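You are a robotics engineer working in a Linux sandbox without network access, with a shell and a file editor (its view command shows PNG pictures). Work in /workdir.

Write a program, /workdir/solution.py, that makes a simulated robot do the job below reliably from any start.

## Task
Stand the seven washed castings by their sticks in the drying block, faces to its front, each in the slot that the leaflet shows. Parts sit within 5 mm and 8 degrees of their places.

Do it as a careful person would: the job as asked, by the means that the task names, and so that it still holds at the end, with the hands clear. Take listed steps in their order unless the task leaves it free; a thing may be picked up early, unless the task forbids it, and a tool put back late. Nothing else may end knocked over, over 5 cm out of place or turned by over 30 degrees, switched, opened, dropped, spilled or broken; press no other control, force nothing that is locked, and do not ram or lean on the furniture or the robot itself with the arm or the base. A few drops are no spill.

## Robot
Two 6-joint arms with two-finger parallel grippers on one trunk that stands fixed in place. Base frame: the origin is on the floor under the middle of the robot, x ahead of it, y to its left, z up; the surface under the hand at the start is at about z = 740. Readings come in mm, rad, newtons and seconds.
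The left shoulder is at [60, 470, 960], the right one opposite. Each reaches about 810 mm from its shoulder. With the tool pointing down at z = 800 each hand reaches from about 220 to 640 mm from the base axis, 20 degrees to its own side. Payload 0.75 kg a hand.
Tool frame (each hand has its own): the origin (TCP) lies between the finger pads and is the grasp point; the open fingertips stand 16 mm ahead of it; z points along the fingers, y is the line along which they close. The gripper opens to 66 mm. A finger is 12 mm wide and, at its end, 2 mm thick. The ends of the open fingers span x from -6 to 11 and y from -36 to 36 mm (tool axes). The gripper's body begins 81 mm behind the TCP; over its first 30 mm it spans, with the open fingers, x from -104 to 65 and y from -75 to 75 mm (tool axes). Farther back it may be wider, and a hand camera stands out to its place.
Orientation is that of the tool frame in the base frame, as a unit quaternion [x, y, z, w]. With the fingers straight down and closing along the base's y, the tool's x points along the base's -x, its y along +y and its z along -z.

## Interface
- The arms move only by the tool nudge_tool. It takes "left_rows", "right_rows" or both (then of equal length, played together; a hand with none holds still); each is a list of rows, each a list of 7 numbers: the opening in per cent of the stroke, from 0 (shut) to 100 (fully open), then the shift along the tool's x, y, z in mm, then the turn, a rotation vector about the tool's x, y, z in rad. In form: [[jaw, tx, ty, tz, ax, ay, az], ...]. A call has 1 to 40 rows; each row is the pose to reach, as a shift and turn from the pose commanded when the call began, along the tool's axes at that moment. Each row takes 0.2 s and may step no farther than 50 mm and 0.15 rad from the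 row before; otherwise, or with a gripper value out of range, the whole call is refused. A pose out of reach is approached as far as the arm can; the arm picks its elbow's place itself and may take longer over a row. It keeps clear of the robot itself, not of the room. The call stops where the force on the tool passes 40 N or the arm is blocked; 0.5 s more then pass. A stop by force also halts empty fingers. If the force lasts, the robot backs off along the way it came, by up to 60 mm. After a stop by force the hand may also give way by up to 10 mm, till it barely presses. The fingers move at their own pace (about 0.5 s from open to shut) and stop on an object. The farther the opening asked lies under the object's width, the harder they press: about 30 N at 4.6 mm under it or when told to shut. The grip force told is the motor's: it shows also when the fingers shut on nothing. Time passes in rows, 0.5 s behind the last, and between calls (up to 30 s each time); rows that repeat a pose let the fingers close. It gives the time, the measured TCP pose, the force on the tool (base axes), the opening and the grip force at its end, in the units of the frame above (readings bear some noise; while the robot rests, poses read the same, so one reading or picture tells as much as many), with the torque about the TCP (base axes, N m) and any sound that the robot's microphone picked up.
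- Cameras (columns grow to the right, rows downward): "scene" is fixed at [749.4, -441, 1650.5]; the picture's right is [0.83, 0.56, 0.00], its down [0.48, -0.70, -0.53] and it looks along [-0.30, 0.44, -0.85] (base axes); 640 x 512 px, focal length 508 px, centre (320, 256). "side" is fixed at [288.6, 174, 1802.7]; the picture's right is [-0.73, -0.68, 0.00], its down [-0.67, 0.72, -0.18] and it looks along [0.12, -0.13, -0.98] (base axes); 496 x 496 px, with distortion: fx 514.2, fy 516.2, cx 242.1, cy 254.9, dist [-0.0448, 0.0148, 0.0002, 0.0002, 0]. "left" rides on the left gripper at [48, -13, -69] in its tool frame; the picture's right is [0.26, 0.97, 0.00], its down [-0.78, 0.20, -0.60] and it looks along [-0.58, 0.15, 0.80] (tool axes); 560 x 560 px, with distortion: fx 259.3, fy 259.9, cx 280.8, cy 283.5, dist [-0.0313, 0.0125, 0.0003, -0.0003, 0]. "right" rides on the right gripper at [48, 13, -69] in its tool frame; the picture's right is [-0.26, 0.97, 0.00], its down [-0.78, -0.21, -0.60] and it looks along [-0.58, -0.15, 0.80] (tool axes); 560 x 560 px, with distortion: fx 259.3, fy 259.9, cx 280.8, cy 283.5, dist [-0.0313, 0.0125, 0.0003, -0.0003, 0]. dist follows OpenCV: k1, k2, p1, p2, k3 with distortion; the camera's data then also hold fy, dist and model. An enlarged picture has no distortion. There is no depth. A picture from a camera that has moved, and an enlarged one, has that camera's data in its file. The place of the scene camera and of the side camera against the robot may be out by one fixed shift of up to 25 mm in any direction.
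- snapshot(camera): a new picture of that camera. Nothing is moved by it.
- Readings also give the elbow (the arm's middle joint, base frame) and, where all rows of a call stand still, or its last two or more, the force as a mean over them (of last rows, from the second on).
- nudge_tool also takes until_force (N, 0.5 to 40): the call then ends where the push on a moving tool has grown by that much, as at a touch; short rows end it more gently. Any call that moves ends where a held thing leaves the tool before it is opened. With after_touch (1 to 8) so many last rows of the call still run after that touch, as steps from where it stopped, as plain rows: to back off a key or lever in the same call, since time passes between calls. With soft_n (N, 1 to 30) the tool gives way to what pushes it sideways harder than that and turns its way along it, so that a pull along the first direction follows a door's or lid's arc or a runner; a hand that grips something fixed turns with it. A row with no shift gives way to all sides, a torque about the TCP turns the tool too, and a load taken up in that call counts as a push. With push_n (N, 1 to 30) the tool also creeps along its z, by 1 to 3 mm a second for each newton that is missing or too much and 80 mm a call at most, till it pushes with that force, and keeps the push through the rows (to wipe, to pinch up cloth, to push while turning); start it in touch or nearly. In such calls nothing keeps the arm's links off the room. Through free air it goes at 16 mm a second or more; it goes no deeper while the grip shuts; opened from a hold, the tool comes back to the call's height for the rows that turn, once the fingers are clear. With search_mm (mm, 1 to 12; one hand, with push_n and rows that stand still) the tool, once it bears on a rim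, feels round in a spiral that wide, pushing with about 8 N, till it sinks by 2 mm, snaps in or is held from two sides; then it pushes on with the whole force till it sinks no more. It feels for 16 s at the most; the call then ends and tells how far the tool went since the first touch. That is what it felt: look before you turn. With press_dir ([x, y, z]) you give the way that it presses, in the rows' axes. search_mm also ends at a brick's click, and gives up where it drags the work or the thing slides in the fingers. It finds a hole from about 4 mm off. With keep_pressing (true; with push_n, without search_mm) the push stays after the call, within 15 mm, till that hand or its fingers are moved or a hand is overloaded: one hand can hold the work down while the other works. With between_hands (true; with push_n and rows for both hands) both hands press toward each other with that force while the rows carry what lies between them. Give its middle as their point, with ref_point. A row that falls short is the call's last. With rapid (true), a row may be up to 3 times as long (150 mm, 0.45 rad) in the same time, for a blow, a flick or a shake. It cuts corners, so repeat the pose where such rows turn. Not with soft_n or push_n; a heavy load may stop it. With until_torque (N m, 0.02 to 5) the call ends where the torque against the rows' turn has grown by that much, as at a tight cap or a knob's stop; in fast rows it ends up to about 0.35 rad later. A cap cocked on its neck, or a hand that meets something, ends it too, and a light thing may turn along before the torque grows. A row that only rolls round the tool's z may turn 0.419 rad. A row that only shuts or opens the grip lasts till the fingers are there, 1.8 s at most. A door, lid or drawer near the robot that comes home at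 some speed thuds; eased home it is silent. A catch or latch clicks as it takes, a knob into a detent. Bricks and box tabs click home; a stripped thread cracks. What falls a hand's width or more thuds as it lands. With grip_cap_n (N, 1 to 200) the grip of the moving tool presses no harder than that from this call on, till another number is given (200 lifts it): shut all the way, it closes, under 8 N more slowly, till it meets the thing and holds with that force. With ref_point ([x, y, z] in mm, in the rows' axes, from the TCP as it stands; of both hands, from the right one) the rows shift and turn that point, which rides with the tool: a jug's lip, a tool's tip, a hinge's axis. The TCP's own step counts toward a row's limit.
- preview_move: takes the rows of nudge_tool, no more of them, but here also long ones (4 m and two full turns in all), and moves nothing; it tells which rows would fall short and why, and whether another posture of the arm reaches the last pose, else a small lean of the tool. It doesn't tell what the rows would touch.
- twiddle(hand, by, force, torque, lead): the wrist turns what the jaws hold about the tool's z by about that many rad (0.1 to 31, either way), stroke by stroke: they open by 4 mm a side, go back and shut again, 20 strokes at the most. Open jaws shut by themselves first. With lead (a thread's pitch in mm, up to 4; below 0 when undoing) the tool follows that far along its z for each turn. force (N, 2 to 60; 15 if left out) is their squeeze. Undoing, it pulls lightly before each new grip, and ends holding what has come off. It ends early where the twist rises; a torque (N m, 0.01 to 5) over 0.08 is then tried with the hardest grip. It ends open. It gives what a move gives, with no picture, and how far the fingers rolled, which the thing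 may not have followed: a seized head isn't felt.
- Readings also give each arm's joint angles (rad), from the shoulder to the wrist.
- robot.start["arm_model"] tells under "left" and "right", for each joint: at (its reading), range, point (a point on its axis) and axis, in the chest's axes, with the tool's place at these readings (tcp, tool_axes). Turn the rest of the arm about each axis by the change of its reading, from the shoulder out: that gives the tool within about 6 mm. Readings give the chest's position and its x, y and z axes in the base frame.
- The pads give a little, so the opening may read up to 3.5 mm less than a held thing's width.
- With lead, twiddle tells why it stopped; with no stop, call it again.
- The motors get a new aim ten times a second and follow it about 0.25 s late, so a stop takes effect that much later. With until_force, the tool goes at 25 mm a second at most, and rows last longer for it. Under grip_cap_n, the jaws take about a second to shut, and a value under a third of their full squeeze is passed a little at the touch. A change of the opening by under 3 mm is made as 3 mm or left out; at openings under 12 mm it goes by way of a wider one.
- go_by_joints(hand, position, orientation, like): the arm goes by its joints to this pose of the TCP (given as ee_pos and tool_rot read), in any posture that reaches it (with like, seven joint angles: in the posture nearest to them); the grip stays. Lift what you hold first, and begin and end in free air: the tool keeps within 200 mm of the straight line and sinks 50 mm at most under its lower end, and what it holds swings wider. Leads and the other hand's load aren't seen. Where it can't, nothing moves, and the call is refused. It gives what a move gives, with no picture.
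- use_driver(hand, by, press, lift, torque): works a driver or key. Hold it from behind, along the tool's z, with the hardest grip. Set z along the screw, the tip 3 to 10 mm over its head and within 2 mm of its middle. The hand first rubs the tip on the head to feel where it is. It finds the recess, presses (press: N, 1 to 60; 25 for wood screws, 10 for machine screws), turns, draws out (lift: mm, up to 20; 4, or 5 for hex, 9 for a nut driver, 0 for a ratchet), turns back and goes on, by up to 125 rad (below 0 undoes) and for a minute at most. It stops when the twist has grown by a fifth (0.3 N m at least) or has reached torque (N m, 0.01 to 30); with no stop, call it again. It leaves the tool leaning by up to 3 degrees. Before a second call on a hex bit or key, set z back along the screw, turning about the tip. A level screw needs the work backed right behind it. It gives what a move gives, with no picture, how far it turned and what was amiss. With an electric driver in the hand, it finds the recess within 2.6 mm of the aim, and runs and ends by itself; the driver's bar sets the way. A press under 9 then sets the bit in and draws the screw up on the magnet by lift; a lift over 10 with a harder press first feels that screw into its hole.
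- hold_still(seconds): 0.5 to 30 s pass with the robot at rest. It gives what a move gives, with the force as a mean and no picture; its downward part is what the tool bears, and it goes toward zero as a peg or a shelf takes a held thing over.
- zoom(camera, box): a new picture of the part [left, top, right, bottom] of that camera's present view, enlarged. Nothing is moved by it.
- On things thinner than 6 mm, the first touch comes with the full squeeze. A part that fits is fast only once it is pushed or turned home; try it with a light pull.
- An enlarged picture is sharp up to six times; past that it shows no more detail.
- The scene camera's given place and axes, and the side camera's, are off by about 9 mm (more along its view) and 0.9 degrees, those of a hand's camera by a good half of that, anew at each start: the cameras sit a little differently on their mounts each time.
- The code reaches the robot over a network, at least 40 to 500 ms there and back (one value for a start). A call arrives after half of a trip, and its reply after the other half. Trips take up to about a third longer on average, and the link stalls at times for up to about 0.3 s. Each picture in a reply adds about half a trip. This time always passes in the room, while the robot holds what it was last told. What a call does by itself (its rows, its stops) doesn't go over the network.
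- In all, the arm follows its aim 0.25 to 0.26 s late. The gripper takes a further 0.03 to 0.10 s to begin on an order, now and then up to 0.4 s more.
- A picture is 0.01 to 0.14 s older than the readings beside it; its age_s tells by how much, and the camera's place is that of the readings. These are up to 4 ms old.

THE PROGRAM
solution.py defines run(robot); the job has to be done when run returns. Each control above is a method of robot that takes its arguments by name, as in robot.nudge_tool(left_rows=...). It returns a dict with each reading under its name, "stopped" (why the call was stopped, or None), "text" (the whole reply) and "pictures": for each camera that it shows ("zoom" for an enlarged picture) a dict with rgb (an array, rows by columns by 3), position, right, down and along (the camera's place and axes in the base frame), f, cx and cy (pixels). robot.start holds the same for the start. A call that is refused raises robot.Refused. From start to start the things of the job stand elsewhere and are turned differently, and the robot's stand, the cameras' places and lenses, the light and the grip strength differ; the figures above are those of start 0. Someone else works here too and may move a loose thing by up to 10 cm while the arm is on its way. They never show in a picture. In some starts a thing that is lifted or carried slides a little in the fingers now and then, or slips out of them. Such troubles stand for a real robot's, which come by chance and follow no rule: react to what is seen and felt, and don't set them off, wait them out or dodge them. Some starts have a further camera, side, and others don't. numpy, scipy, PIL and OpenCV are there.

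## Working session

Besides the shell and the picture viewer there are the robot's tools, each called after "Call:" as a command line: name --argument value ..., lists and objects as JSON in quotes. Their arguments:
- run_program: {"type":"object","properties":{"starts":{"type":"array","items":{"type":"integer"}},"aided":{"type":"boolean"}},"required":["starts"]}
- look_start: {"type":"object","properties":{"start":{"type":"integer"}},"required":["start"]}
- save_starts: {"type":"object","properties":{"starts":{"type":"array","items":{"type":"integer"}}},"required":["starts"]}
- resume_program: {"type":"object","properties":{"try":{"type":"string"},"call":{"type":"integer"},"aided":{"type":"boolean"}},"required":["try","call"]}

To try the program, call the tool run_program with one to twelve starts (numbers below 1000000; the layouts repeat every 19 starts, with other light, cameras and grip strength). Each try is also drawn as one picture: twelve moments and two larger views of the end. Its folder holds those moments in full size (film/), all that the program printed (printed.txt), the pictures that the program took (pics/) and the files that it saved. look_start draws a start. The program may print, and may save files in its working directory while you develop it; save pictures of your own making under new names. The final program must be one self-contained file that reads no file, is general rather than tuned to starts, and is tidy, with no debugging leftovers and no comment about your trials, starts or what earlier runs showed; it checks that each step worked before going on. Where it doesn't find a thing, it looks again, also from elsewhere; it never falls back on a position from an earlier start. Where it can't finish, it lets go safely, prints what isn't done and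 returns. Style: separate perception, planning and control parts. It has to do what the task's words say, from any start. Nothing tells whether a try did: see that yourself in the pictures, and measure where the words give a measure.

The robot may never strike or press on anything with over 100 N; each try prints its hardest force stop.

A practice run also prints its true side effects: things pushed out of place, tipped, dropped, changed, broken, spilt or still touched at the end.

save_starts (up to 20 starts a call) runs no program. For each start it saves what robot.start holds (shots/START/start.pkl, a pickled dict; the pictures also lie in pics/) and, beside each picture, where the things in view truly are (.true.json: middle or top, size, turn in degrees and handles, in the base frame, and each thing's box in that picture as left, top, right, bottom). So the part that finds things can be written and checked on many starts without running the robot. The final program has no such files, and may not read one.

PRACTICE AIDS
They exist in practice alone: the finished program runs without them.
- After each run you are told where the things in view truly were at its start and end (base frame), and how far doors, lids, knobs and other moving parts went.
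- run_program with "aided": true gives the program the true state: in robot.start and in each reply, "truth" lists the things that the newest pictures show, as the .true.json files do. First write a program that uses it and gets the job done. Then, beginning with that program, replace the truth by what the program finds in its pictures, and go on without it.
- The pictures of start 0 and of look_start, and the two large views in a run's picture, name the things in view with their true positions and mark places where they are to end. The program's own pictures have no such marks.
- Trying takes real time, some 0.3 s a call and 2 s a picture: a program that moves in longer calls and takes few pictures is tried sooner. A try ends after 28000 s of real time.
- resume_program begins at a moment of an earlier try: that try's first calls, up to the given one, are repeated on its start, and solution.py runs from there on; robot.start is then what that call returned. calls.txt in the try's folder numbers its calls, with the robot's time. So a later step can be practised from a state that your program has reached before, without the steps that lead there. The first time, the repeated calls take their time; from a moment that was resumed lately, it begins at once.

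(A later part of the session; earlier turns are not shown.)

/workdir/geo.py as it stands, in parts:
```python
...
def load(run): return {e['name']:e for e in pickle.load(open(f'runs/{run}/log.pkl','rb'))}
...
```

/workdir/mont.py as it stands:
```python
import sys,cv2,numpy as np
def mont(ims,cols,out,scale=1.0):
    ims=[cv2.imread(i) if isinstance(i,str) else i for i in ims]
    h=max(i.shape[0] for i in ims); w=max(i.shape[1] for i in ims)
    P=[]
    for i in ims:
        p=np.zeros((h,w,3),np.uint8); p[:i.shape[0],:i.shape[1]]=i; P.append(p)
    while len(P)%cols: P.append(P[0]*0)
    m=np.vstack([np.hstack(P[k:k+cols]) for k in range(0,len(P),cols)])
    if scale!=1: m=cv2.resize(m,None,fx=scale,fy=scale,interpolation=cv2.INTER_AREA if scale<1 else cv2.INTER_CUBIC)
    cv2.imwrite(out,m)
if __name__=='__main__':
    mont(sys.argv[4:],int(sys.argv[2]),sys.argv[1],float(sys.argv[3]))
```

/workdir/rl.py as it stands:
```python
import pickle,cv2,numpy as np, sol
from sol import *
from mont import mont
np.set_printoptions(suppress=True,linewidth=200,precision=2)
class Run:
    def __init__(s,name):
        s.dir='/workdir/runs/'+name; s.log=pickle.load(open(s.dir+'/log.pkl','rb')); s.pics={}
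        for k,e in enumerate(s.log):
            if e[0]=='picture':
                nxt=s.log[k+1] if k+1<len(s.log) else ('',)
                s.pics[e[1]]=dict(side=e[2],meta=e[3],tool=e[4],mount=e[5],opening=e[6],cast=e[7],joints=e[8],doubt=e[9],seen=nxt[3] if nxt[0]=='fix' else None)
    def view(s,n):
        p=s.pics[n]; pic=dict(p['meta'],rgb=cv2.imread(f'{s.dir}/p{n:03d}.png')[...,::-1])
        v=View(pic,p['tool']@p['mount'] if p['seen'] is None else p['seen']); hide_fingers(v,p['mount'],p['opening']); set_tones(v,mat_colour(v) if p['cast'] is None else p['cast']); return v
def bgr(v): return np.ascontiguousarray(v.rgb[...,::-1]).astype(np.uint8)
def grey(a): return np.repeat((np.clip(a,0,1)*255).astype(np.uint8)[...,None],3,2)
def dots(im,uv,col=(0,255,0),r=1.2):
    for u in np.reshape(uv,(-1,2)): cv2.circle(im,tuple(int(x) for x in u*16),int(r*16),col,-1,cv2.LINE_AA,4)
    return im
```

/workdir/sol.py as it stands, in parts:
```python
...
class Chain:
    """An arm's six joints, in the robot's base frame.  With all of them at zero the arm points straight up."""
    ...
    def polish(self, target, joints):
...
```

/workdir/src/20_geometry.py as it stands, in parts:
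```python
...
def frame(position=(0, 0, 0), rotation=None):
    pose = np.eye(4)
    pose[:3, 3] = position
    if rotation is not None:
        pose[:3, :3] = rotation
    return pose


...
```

View /workdir/v/m.png

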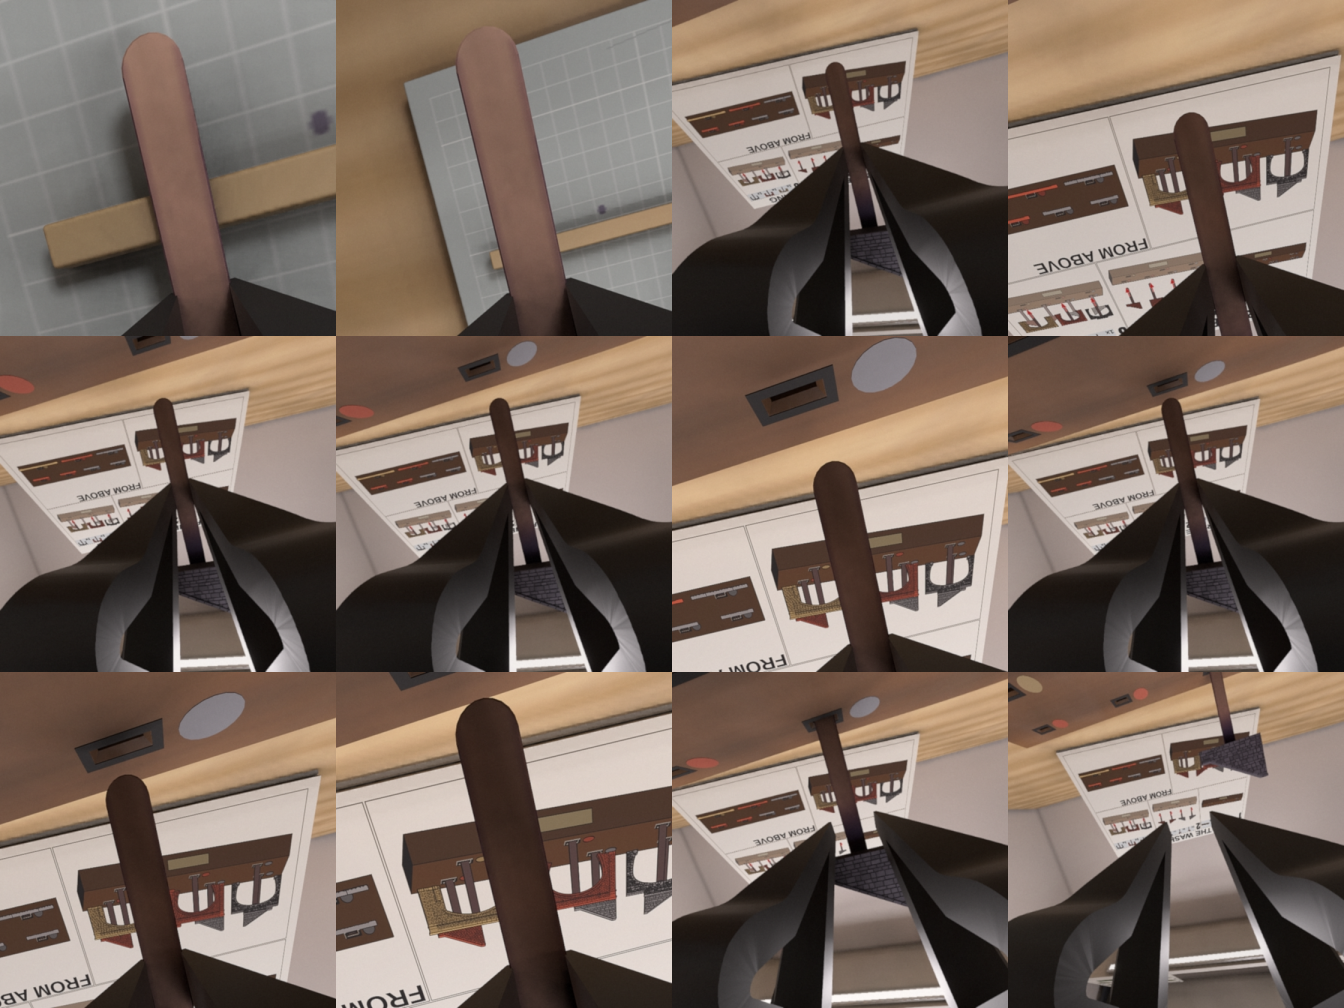

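```bash
cd /workdir && cat > t2.py <<'E'
from rl import *
np.set_printoptions(precision=1)
R=Run('010_start0')
cum={'left':np.zeros(6),'right':np.zeros(6)}
for e in R.log:
    if e[0]=='follow':
        _,s,b,w,r,da,lead=e
        cum[s]+=da-(r-b)
        if np.abs(w-b).max()<0.2: print(s[0],'want',1e3*(w-b),'err',1e3*(r-w),'aim-q',1e3*cum[s])
E
python t2.py; sed -n 140,200p runs/010_start0/log.txt | grep -v '\[p0' | cut -c1-140
```

```text
r want [  -0.2  111.9   38.1    2.3 -155.5   -6.5] err [-2.9  2.8 -3.3  5.3  0.5 -3.4] aim-q [ 2.6 20.   4.4 -0.6 -2.8 -3.8]
r want [ -0.9  55.2  16.7  -3.  -75.4  -0.2] err [ 0.5  0.6 -2.5 -7.  -4.2  1.9] aim-q [-0.4 19.4  6.9 -3.6  1.5 -5.6]
r want [  0.4  30.2   2.    6.9 -23.4  -3.2] err [-0.9 -3.4  7.8  6.3 -0.2  0.2] aim-q [ 0.5 22.8 -0.9  0.1  1.7 -5.9]
r want [  0.  -43.6  -0.2  -0.8  43.7   3. ] err [-0.9  9.2  0.8 -6.7  6.7  7.5] aim-q [  1.4 -18.4  -1.8  -2.    6.   -5.4]
r want [  0.2   8.5 -12.4 -13.4   6.1   0.7] err [-0.6  1.5  0.4 -8.4 -2.6 -2.7] aim-q [  0.4  19.1 -19.5  -8.3   8.8 -10.2]
r want [ -2.7  41.4   6.  -21.3 -22.1  23.3] err [ 1.3  3.7 -5.5  5.6  5.2 -4.1] aim-q [ -1.5  15.4   3.  -13.8  -7.4  -1.9]
r want [  2.8  12.7  14.6 -19.4  -8.4  49.3] err [ 2.9 -2.8 -6.4  4.2 -5.6 -0.7] aim-q [  2.6  18.2   9.5 -18.1  -1.8  -1.2]
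r want [  0.6   6.   17.8 -22.9   3.3  42.3] err [ 0.  -3.   8.   0.8  5.7  1.6] aim-q [  2.6  21.2   1.4 -18.8   3.5  -2.7]
r want [  1.9   0.2 -10.1  10.4  -4.5 -13.7] err [-0.6 -1.6 11.9 -0.1 -6.2  8.5] aim-q [  3.2  22.8 -27.5  -8.8  -1.3 -19.2]
r want [  0.5  12.  -13.4  -6.7   3.5   4.3] err [  0.7 -11.7   5.9  -8.9   0.4   8.7] aim-q [  2.5  34.5 -33.4  -9.9   9.3 -19.9]
r want [  56.8 -111.7  168.7  -23.3   34.6   82.5] err [-2.  10.5 -1.1 13.4  0.5 -9.1] aim-q [  5.2  -7.9 -15.4 -23.3   9.2 -10.8]
l want [  -2.2  117.1   46.9   -2.1 -165.8  -15.7] err [-1.9  7.6 -5.2 -6.3  7.4  3. ] aim-q [-2.4 18.5  2.5  0.7 -1.2 -0.9]
l want [ -1.   55.3  13.8   9.  -81.6  -9.9] err [ 0.9  0.  -0.7  6.   2.1 -0.9] aim-q [-3.3 18.4  3.2  4.7 -3.3 -0. ]
l want [ -0.8  29.6   1.3  -4.7 -34.   -2.9] err [-0.6  2.2 -1.5 -1.8  2.1 -1.4] aim-q [-2.7 16.2  4.6 -3.5 -5.5  1.4]
l want [  0.  -45.4   0.1  -1.3  45.1   3.9] err [-0.2  1.2  5.2  0.1 -0.7  4.7] aim-q [ -2.5 -17.   -0.5  -3.6   6.2   4.6]
l want [-0.9  4.9 -4.8 -9.8 -1.4  0.8] err [ 0.   0.4 -0.9 -1.5 -3.2  4. ] aim-q [ -4.2  20.8 -16.6 -11.6   1.3   0.6]
l want [ -3.3  62.8  -1.6 -49.5  -7.8  64.2] err [-0.6 -4.4 -1.2 -0.8 -2.5 -0.4] aim-q [ -3.6  25.2 -15.4 -10.8   3.8   1. ]
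l want [ -3.4  34.1  -7.5  -6.4 -12.7  17. ] err [ 2.5  4.2 -3.1  2.8  7.  -3.4] aim-q [ -6.7  21.  -13.5 -13.5  -3.2   4.4]
l want [ -0.3  12.2  -1.2 -10.7  -2.   14.1] err [ 0.7 -2.8 -1.3  1.8 -1.6 -8.5] aim-q [ -7.4  23.8 -12.2 -15.3  -1.7  12.9]
l want [ 1.2  4.5 -3.7  8.7  1.  -2.2] err [ -0.7  -3.4   0.5   1.4  -1.1 -11.2] aim-q [ -3.4  27.2 -14.   -6.7   2.7  16.1]
l want [  0.8  16.8  -2.6 -10.8   2.7  23.2] err [  0.6  -2.9  -1.5   6.9  -2.9 -10.9] aim-q [ -1.8  30.1 -12.6 -23.6  10.7  35. ]
l want [ -0.6  17.4  -0.5 -18.2   4.7  25. ] err [  2.1  -5.9  -1.8 -13.6   7.4   4.4] aim-q [ -5.8  36.  -10.8  -9.9   3.2  30.6]
l want [ 78.6 -77.5  83.5  62.3  48.    0.4] err [ 1.   3.3  6.3  0.9 -4.7  2.9] aim-q [-1.4  0.7 -1.9 -0.8  8.  27.7]
r want [  -0.3   97.9   55.3    1.9 -159.   -19.7] err [ 3.  -0.9  3.2  3.  -5.8  4.9] aim-q [  1.9  42.3  -9.7 -14.1  -0.3 -21.8]
r want [ -7.7  66.8  -3.7   8.5 -65.1  -8.4] err [ 0.9  0.4 -4.5 -6.2  1.4 -1.2] aim-q [ -3.   41.9 -22.2  -7.8  -1.7 -20.6]
r want [ -0.4  27.4   5.3   6.3 -30.   -6. ] err [-3.2 -2.1  5.7  4.1 -4.1  2.8] aim-q [  0.1  44.  -10.9 -11.9   2.4 -23.4]
r want [  0.  -40.9  -0.4  -1.7  40.7   7.6] err [-0.1  9.1  0.5 -9.4 10.2  0.9] aim-q [  0.3   2.9 -11.4 -12.5   3.2 -16.3]
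  t=115.7 left tcp [ 39.8 124.9 870.1] open 8.9 grip 30.0 F [-2.0, 2.3, 1.6]  
err [ 0.51 -0.86  2.35]
shares [np.float64(0.19444444444444445), np.float64(0.3090909090909091)]
learn left [-0.73  3.26 -4.74 -0.16 -1.74 -0.48] 26 [0.35 1.37 0.75 0.17 0.24 0.37]
  t=117.9 left tcp [ 38.9 125.6 852.2] open 8.9 grip 30.4 F [-1.8, 2.3, 1.2]  
err [-0.33 -0.16 -0.6 ]
shares [np.float64(0.1038961038961039), np.float64(0.3816793893129771)]
learn left [ 0.02  1.38  0.36 -0.22  0.09 -0.28] 3 [0.39 0.94 0.4  0.11 0.14 0.28]
  t=119.3 left tcp [ 39.2 124.8 848.2] open 8.9 grip 30.4 F [-2.1, 3.0, 2.3]  
err [-0.07 -0.9   1.38]
shares [np.float64(0.19230769230769232), np.float64(0.41304347826086957)]
learn left [ 0.83  2.65 -0.57 -0.11 -0.4  -0.72] 9 [0.38 1.08 0.44 0.12 0.15 0.36]
  t=120.7 left tcp [ 39.5 125.8 847.1] open 8.9 grip 30.2 F [-2.4, 2.3, 1.3]  
err [0.19 0.24 0.38]
  t=122.6 left tcp [ 38.9 125.2 840.6] open 8.9 grip 29.7 F [-0.8, 3.4, 1.5]  
err -3 [-0.31 -0.54  0.83]
  t=124.5 left tcp [ 40.2 123.2 839.6] open 8.9 grip 30.4 F [-3.0, 3.6, 7.3]  
err -9 [ 0.93 -2.56  5.81]
  t=126.0 left tcp [ 39.8 124.5 834.4] open 23.9 grip 0.1 F [-1.2, 1.0, 1.1]  
  t=128.5 left tcp [  1.7 126.1 846.5] open 23.9 grip 0.0 F [2.3, -4.3, -2.8]  
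  t=130.8 left tcp [-49.5 176.  910.5] open 23.9 grip 0.0 F [1.2, -3.7, -2.4]  
  t=136.7 left tcp [-69.  382.5 961.4] open 23.9 grip 0.0 F [0.3, -0.1, -2.9]  
  t=139.3 right tcp [  -6.6 -277.3  877.4] open 23.9 grip 0.1 F [-6.5, -3.8, 0.2]  
  t=141.4 right tcp [  -6.8 -275.6  813.7] open 23.9 grip 0.1 F [2.6, 0.5, 2.3]  
learn right [-2.33 -0.61  1.45 -0.42  0.1   0.74] 1 [0.86 0.72 0.39 0.24 0.34 0.1 ]
fit casting [0.51 0.89]
casting (array([ -56.61, -276.88,  761.06]), np.float64(-0.23805787445258988))
  t=143.7 right tcp [  -4.1 -277.4  784. ] open 23.9 grip 0.1 F [-3.9, -1.6, 1.5]  
err [ 1.38 -0.3   0.55]
learn right [-0.1  -0.32 -0.05  0.1   0.1  -0.07] 0 [0.79 0.78 0.43 0.33 0.39 0.14]
fit casting [0.3  0.88]
casting (array([ -56.66, -277.02,  761.09]), np.float64(-0.15862743872332657))
  t=145.9 right tcp [  -6.1 -278.   769.2] open 23.9 grip 0.0 F [1.5, 0.7, 1.1]  
err [-0.48 -0.79 -0.29]
  t=147.4 right tcp [  -6.7 -277.2  768.6] open 8.9 grip 30.1 F [0.9, -0.5, 6.0]  
  t=149.7 right tcp [  -9.4 -280.5  785.2] open 8.9 grip 29.7 F [3.3, 1.2, -2.5]  
  t=152.3 right tcp [  -8.8 -280.1  878.8] open 0.0 grip 23.6 F [-2.2, -1.4, -0.9] stopped in row 7 (right hand): the held thing left the to
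```

```bash
cd /workdir && grep -n "p02[5-9]\|p03[0-5]" runs/009_start11/log.txt | cut -c1-100; python mont.py v/m.png 3 0.75 runs/009_start11/p0{29,30,31,32,33}.png runs/010_start0/p022.png
```

```text
78:  [p025 left f=836 tcp [ -7.3 400.6 894.6]]
85:  [p026 right f=419 tcp [   1.7 -408.4  813.9]]
91:  [p027 right f=419 tcp [  -0.8 -402.5  783.2]]
98:  [p028 right f=916 tcp [   6.2 -404.   769.2]]
100:  [p029 right f=916 tcp [   4.5 -403.9  788.1]]
102:  [p030 right f=916 tcp [   3.  -404.6  898. ]]
104:  [p031 right f=916 tcp [ -10.3 -299.9  960.9]]
106:  [p032 right f=916 tcp [   4.6 -404.7  896.4]]
109:  [p033 right f=259 tcp [   0.6 -405.3  785.6]]
113:  [p034 left f=419 tcp [ -4.6 264.1 814.2]]
119:  [p035 left f=419 tcp [ -3.2 266.3 783.6]]
```

View /workdir/v/m.png

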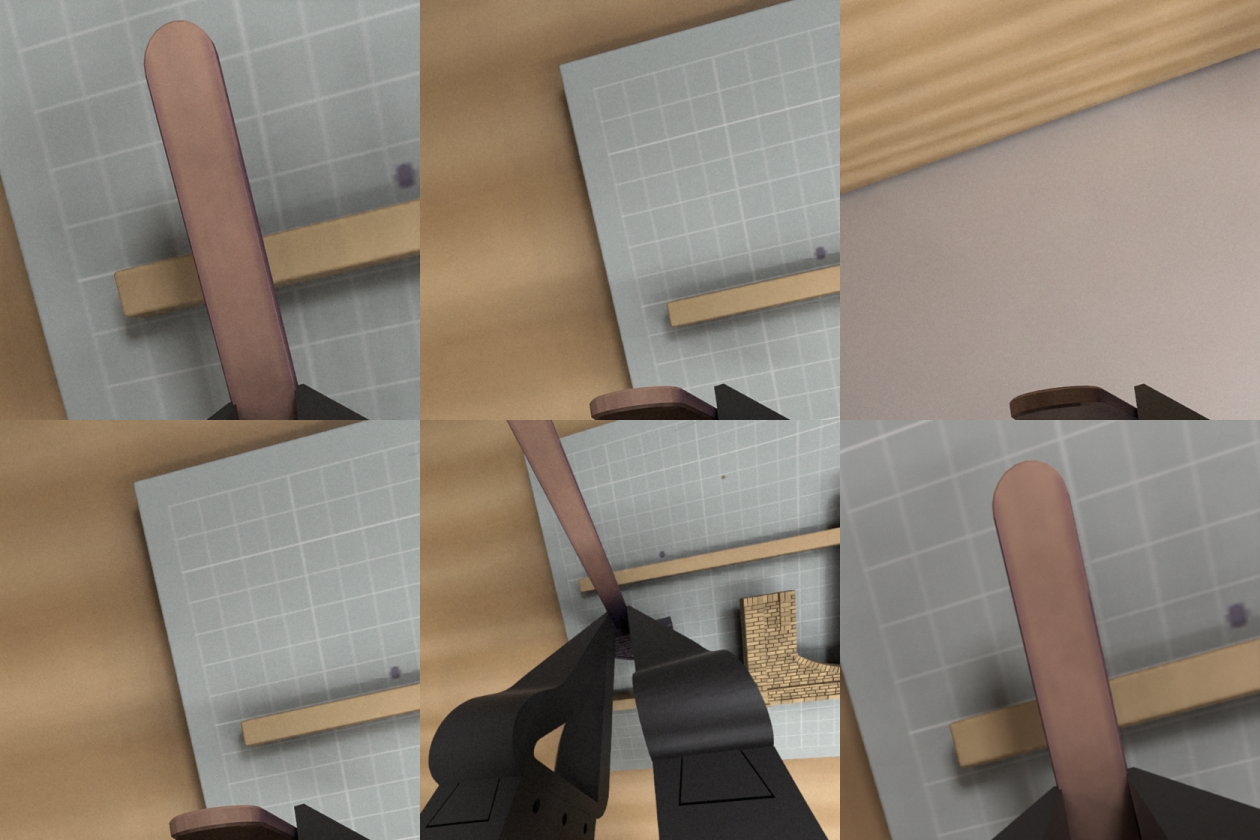

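```bash
cd /workdir && ls runs/005_start11 | head -20; cat runs/005_start11/solution.py 2>/dev/null | tail -40; head -c 1500 runs/005_start11/printed.txt
```

```text
calls.txt
film
film.png
pics
printed.txt
rec.pkl
solution.py
    T=np.eye(4); T[:3,:3]=Rot.from_quat(r[h+'_tool_rot']).as_matrix(); T[:3,3]=r[h+'_ee_pos']; return T
def mk(p,pitch=0,yaw=0):
    T=np.eye(4); T[:3,:3]=Rot.from_euler('z',yaw,degrees=True).as_matrix()@Rot.from_euler('y',-pitch,degrees=True).as_matrix()@np.diag([-1,1,-1.]); T[:3,3]=p; return T
class X:
    def __init__(s,robot):
        s.robot=robot; s.r=robot.start; s.jaw={'left':100,'right':100}; s.log=[]
        s.cmd={h:pose(s.r,h) for h in ('left','right')}
    def go(s,h,T,step=25,jaw=None,hold=0,**kw):
        if jaw is not None: s.jaw[h]=jaw
        D=np.linalg.inv(s.cmd[h])@T; t=D[:3,3]; w=Rot.from_matrix(D[:3,:3]).as_rotvec()
        n=int(max(1,np.ceil(np.linalg.norm(t)/step),np.ceil(np.linalg.norm(w)/0.1)))
        rows=[[s.jaw[h],*(t*k/n),*(w*k/n)] for k in range(1,n+1)]
        rows+=rows[-1:]*hold
        s.r=s.robot.nudge_tool(**{h+'_rows':[[float(v) for v in r] for r in rows]},**kw); s.cmd[h]=T.copy()
        M=pose(s.r,h); 
        print(h,'t',s.r['t'],'cmd',T[:3,3].round(1),'err',(M[:3,3]-T[:3,3]).round(1),np.degrees(Rot.from_matrix(M[:3,:3]@T[:3,:3].T).as_rotvec()).round(1),'F',s.r[h+'_contact_force'],'open',s.r[h+'_opening'],s.r['stopped'],list(s.r.get('pictures',{})))
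        return s.r
    def snap(s,cam,name,box=None):
        r=s.robot.snapshot(camera=cam) if box is None else s.robot.zoom(camera=cam,box=box)
        p=r['pictures'][cam if box is None else 'zoom']
        s.log.append(dict(name=name,cam=cam,pic=p,r={k:v for k,v in s.r.items() if k!='pictures'},truth=r.get('truth')))
        cv2.imwrite(name+'.png',p['rgb'][...,::-1]); return r
    def save(s): pickle.dump(s.log,open('log.pkl','wb'))
def run(robot):
    x=X(robot); rng=np.random.default_rng(0); rec=[]
    x.go('right',mk([330,-330,1000]))
    def go(T,**k):
        r=x.go('left',T,**k); rec.append((T.copy(),{a:b for a,b in r.items() if a!='text'}))
    p=np.array([460,100,870.])
    go(mk(p+[0,0,60],65)); go(mk(p,65)); go(mk(p,65),hold=5); go(mk(p,65),hold=10)
    for ax in range(3):
        for s in [1]*6+[-1]*10+[1]*4:
            p=p+np.eye(3)[ax]*s*1.5; go(mk(p,65))
    for k in range(30):
        go(mk(p+rng.normal(0,4,3),65+rng.normal(0,1),rng.normal(0,1)),step=2)
    p=np.array([330,200,830.])
    go(mk(p+[0,0,100],0)); go(mk(p,-25))
    for k in range(30):
        go(mk(p+rng.normal(0,4,3),-25+rng.normal(0,1),rng.normal(0,1)),step=2)
    pickle.dump(rec,open('rec.pkl','wb'))
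right t 3.0 cmd [ 330. -330. 1000.] err [ 0.3  2.1 -3. ] [ 0.   0.7 -0.1] F [4.2, 1.4, 1.7] open 66.0 None []
left t 6.0 cmd [460. 100. 930.] err [0.3 3.2 1.7] [0.1 0.3 0.2] F [-3.0, 3.6, 1.0] open 66.0 None []
left t 7.2 cmd [460. 100. 870.] err [ 2.8 -0.4  6.5] [-0.4 -0.5  0.2] F [0.2, -1.8, 1.3] open 66.0 None []
left t 9.0 cmd [460. 100. 870.] err [ 2.7 -0.3  5.9] [-0.1 -0.5  0.2] F [0.0, -0.4, 2.3] open 66.0 None []
left t 11.8 cmd [460. 100. 870.] err [ 2.4 -0.1  5. ] [-0.1 -0.3  0.2] F [1.5, 0.1, 0.8] open 66.0 None []
left t 12.6 cmd [461.5 100.  870. ] err [ 0.9 -0.2  5. ] [-0.1 -0.5  0.1] F [0.3, -0.1, 1.2] open 66.0 None []
left t 13.4 cmd [463. 100. 870.] err [-0.1  1.1  3.4] [ 0.1 -0.3  0.2] F [-1.0, 2.5, 0.6] open 66.0 None []
left t 14.2 cmd [464.5 100.  870. ] err [-0.1  1.7  3.3] [ 0.2 -0.3  0.3] F [-2.4, 4.1, 2.1] open 66.0 None []
left t 15.0 cmd [466. 100. 870.] err [-0.6  1.7  3. ] [ 0.2 -0.4  0.3] F [-1.8, 4.6, 1.1] open 66.0 None []
left t 15.8 cmd [467.5 100.  870. ] err [-0.3  1.8  2.4] [ 0.2 -0.3  0.3] F [-3.0, 3.4, 1.8] open 66.0 None []
left t 16.6 cmd [469. 100. 870.] err [-0.7  1.2  3.3] [ 0.2 -0.3  0.1] F [-2.4, 3.5, 1.6] open 66.0 None []
left t 17.4 cmd [467.5 100.  870. ] err [1.1 1.2 3. ] [ 0.2 -0.3  0.3] F [-1.3, 3.8, 0.4] open 66.0 None []
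left t 18.2 cmd [466. 100. 870.] err [2.4 0.9 3. ] [ 0.1 -0.3  0.2] F [0.4, 0.6, 0.3] open 66.0 None []
left t 19.0 cmd [464.5 100.  870. ] err [3.4 0.5 2.9] [-0.1 -0.4  0.1] F [0.4, -0.2, 0.8] open 66.0
```

```bash
cd /workdir && cat > t2.py <<'E'
from rl import *
np.set_printoptions(precision=1)
rec=pickle.load(open('runs/005_start11/rec.pkl','rb'))
st=pickle.load(open('shots/11/start.pkl','rb'))
ch=Chain(st['arm_model']['left'],st['chest position'])
q0=None
for k,(T,r) in enumerate(rec[:64]):
    M=frame(r['left_ee_pos'],Rotation.from_quat(r['left_tool_rot']).as_matrix())
    j=np.array(r['left_joint angles'])[Chain.USED]; q=ch.polish(M,j); c=ch.polish(T,j)
    if k==1: q0=c
    if k>=1 and (k<5 or k%2==0 or k>44): print(k,' '.join(f'{a:6.1f}/{b:5.1f}' for a,b in zip(1e3*(c-q0),1e3*(q-c))),(M[:3,3]-T[:3,3]))
E
python t2.py
```

```text
1    0.0/ -3.7    0.0/ -8.3    0.0/ -6.3    0.0/  0.2    0.0/  2.3    0.0/ -5.8 [ 2.8 -0.4  6.5]
2    0.0/ -3.1    0.0/ -6.3    0.0/ -7.5   -0.0/  1.9    0.0/  4.5    0.0/ -9.9 [ 2.7 -0.3  5.9]
3   -0.0/ -3.2    0.0/ -5.9    0.0/ -6.5   -0.0/  3.4   -0.0/  2.7    0.0/ -9.8 [ 2.4 -0.1  5. ]
4   -3.0/  0.2    1.7/ -7.0   -3.6/ -1.9   -0.8/ -0.6   -2.2/  6.1   -2.2/ -4.8 [ 0.9 -0.2  5. ]
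6   -9.0/  0.6    5.3/ -6.8  -10.9/  3.5   -2.2/  2.1   -6.5/  8.9   -6.8/ -5.2 [-0.1  1.7  3.3]
8  -14.9/  0.9    8.8/ -5.1  -18.2/  4.4   -3.5/  0.3  -10.8/  9.2  -11.4/ -1.9 [-0.3  1.8  2.4]
10  -14.9/ -1.1    8.8/ -3.7  -18.2/ -1.5   -3.5/  2.3  -10.8/  7.5  -11.4/ -7.4 [1.1 1.2 3. ]
12   -9.0/ -5.9    5.3/ -1.0  -10.9/ -5.6   -2.2/ -5.2   -6.5/  0.9   -6.8/ -2.6 [3.4 0.5 2.9]
14   -3.0/ -4.0    1.7/  2.0   -3.6/ -7.0   -0.8/ -3.6   -2.2/ -0.6   -2.2/ -7.8 [ 2.6 -0.5  1.4]
16    3.0/ -5.6   -1.7/  6.3    3.6/ -9.8    0.8/ -4.2    2.2/  0.2    2.2/-10.7 [ 3.5 -0.2  0.1]
18    9.1/ -4.4   -5.1/  9.8   10.6/ -9.7    2.4/ -2.1    6.5/  0.7    6.6/ -9.9 [ 2.8 -0.1 -1.9]
20    9.1/ -1.2   -5.1/ 10.1   10.6/ -5.0    2.4/ -3.1    6.5/  3.6    6.6/ -6.7 [ 1.1  0.2 -3. ]
22    3.0/  1.9   -1.7/  6.3    3.6/  0.9    0.8/  1.2    2.2/  9.3    2.2/ -6.9 [-0.7  1.5 -2.6]
24   -1.8/  0.8   -2.9/  7.3    6.0/ -2.6   -3.8/  3.3   -1.1/  9.2    4.1/ -8.9 [ 0.1  1.3 -2.3]
26   -5.4/  1.2   -8.7/ 14.0   18.0/-12.0  -11.5/  3.1   -3.2/ 11.2   12.2/-10.8 [ 1.2 -0.5 -2.7]
28   -9.0/  1.1  -14.5/ 17.4   29.9/-11.3  -19.3/  3.7   -5.3/  8.1   20.3/-12.4 [ 0.8 -0.4 -5.1]
30   -9.0/  0.4  -14.5/ 17.5   29.9/ -5.4  -19.3/  0.9   -5.3/  8.5   20.3/ -7.4 [ 0.3  1.2 -6.5]
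32   -5.4/ -3.3   -8.7/ 11.3   18.0/  5.9  -11.5/ -6.1   -3.2/  6.3   12.2/ -0.6 [ 0.4  4.1 -6.2]
34   -1.8/ -3.4   -2.9/  5.1    6.0/  3.9   -3.8/ -4.0   -1.1/  3.4    4.1/ -3.4 [ 0.8  2.9 -3. ]
36    1.8/ -4.7    2.9/  0.1   -6.1/  4.0    3.8/ -3.0    1.1/  0.4   -4.1/ -4.6 [ 1.3  2.7 -0.9]
38    5.3/ -5.0    8.8/ -5.9  -18.3/  7.9   11.4/ -7.7    3.3/  1.1  -12.2/  0.4 [1.4 3.  1.7]
40    5.3/ -2.6    8.8/ -4.8  -18.3/ -1.5   11.4/  0.2    3.3/  2.0  -12.2/ -7.2 [1.5 0.6 3.2]
42    1.8/  0.9    2.9/  1.4   -6.1/-12.5    3.8/  2.4    1.1/  4.7   -4.1/ -9.8 [ 1.6 -2.5  3.3]
44   -0.0/ -0.1   -3.5/  8.1    0.1/ -6.2    2.8/ -4.3   -0.2/  7.0   -4.4/ -0.8 [ 1.2 -0.3 -1.1]
45   -0.0/ -0.7   -7.0/ 10.7    0.1/ -5.4    5.5/ -6.2   -0.3/  5.3   -8.8/ -1.6 [ 1.2 -0.1 -2.7]
46   -0.0/ -0.1  -10.5/ 14.7    0.2/ -6.8    8.3/ -2.4   -0.5/  6.6  -13.3/ -3.9 [ 0.9  0.2 -4.6]
47   -0.0/  0.1  -14.0/ 18.5    0.2/ -6.9   11.1/ -1.7   -0.6/  7.6  -17.8/ -5.2 [ 0.7  0.6 -6.5]
48   -0.0/ -0.7  -17.5/ 20.6    0.1/ -4.2   13.9/ -8.3   -0.7/  5.1  -22.2/  1.8 [ 0.7  0.7 -8. ]
49   -0.0/ -1.8  -21.0/ 23.5    0.1/ -4.4   16.7/ -6.3   -0.9/  5.0  -26.7/ -4.4 [ 0.9  1.5 -9.7]
50   -0.0/ -1.6  -17.5/ 20.2    0.1/ -5.3   13.9/ -1.9   -0.7/  5.8  -22.2/ -8.6 [ 0.9  1.5 -8.1]
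51   -0.0/ -1.5  -14.0/ 16.7    0.2/ -5.6   11.1/  1.7   -0.6/  6.1  -17.8/ -9.4 [ 0.9  1.5 -6.5]
52   -0.0/ -1.7  -10.5/ 12.9    0.2/ -4.6    8.3/  0.7   -0.5/  5.6  -13.3/ -9.9 [ 1.   1.4 -4.8]
53   -0.0/ -1.4   -7.0/  9.4    0.1/ -4.5    5.5/  0.7   -0.3/  4.5   -8.8/ -8.8 [ 1.   0.9 -3.1]
54   -0.0/ -1.5   -3.5/  6.1    0.1/ -4.9    2.8/  1.5   -0.2/  4.9   -4.4/ -9.4 [ 1.2  0.7 -1.3]
55    0.0/ -1.8   -0.0/  2.3    0.0/ -3.3    0.0/ -1.6   -0.0/  4.5   -0.0/ -5.5 [1.4 0.6 0.5]
56    0.0/ -1.7    3.5/ -1.1   -0.1/ -3.6   -2.7/  1.4    0.2/  4.4    4.4/-10.2 [1.4 0.5 2. ]
57    0.0/ -1.6    7.1/ -4.2   -0.2/ -4.3   -5.5/  2.4    0.4/  4.9    8.8/-11.0 [1.6 0.2 3.8]
58    0.0/ -1.6   10.6/ -6.9   -0.4/ -4.9   -8.2/  0.6    0.5/  4.8   13.1/ -8.6 [ 1.9 -0.4  5.6]
59    0.0/ -1.9   14.2/ -5.9   -0.6/ -4.7  -10.9/ -0.6    0.7/  4.6   17.5/ -7.0 [ 2.  -0.3  5.1]
60    0.0/ -2.0   10.6/ -2.0   -0.4/ -4.5   -8.2/ -4.0    0.5/  4.8   13.1/ -1.8 [ 2.  -0.2  3.4]
61    0.0/ -2.0    7.1/  1.8   -0.2/ -4.8   -5.5/ -6.3    0.4/  5.5    8.8/ -0.3 [ 2.  -0.1  1.8]
62    0.0/ -1.5    3.5/  5.0   -0.1/ -5.1   -2.7/ -4.7    0.2/  6.6    4.4/ -2.7 [1.7 0.2 0.2]
63   -0.0/ -1.6   -0.0/  7.6    0.0/ -2.4   -0.0/ -5.4    0.0/  6.0    0.0/ -3.6 [ 1.2  1.  -2. ]
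```

```bash
cd /workdir
python - <<'E'
import cv2
from rl import *
R=Run('010_start0')
ims=[cv2.resize(cv2.imread(f'runs/010_start0/p{n:03d}.png')[30:230,150:350],None,fx=3,fy=3,interpolation=cv2.INTER_CUBIC) for n in (21,23,32)]
ims.append(cv2.imread('runs/010_start0/p051.png'));ims.append(cv2.imread('runs/010_start0/p052.png'));ims.append(cv2.imread('runs/010_start0/p046.png'))
mont(ims,3,'v/m.png',0.75)
E
```

```text
(no output)
```

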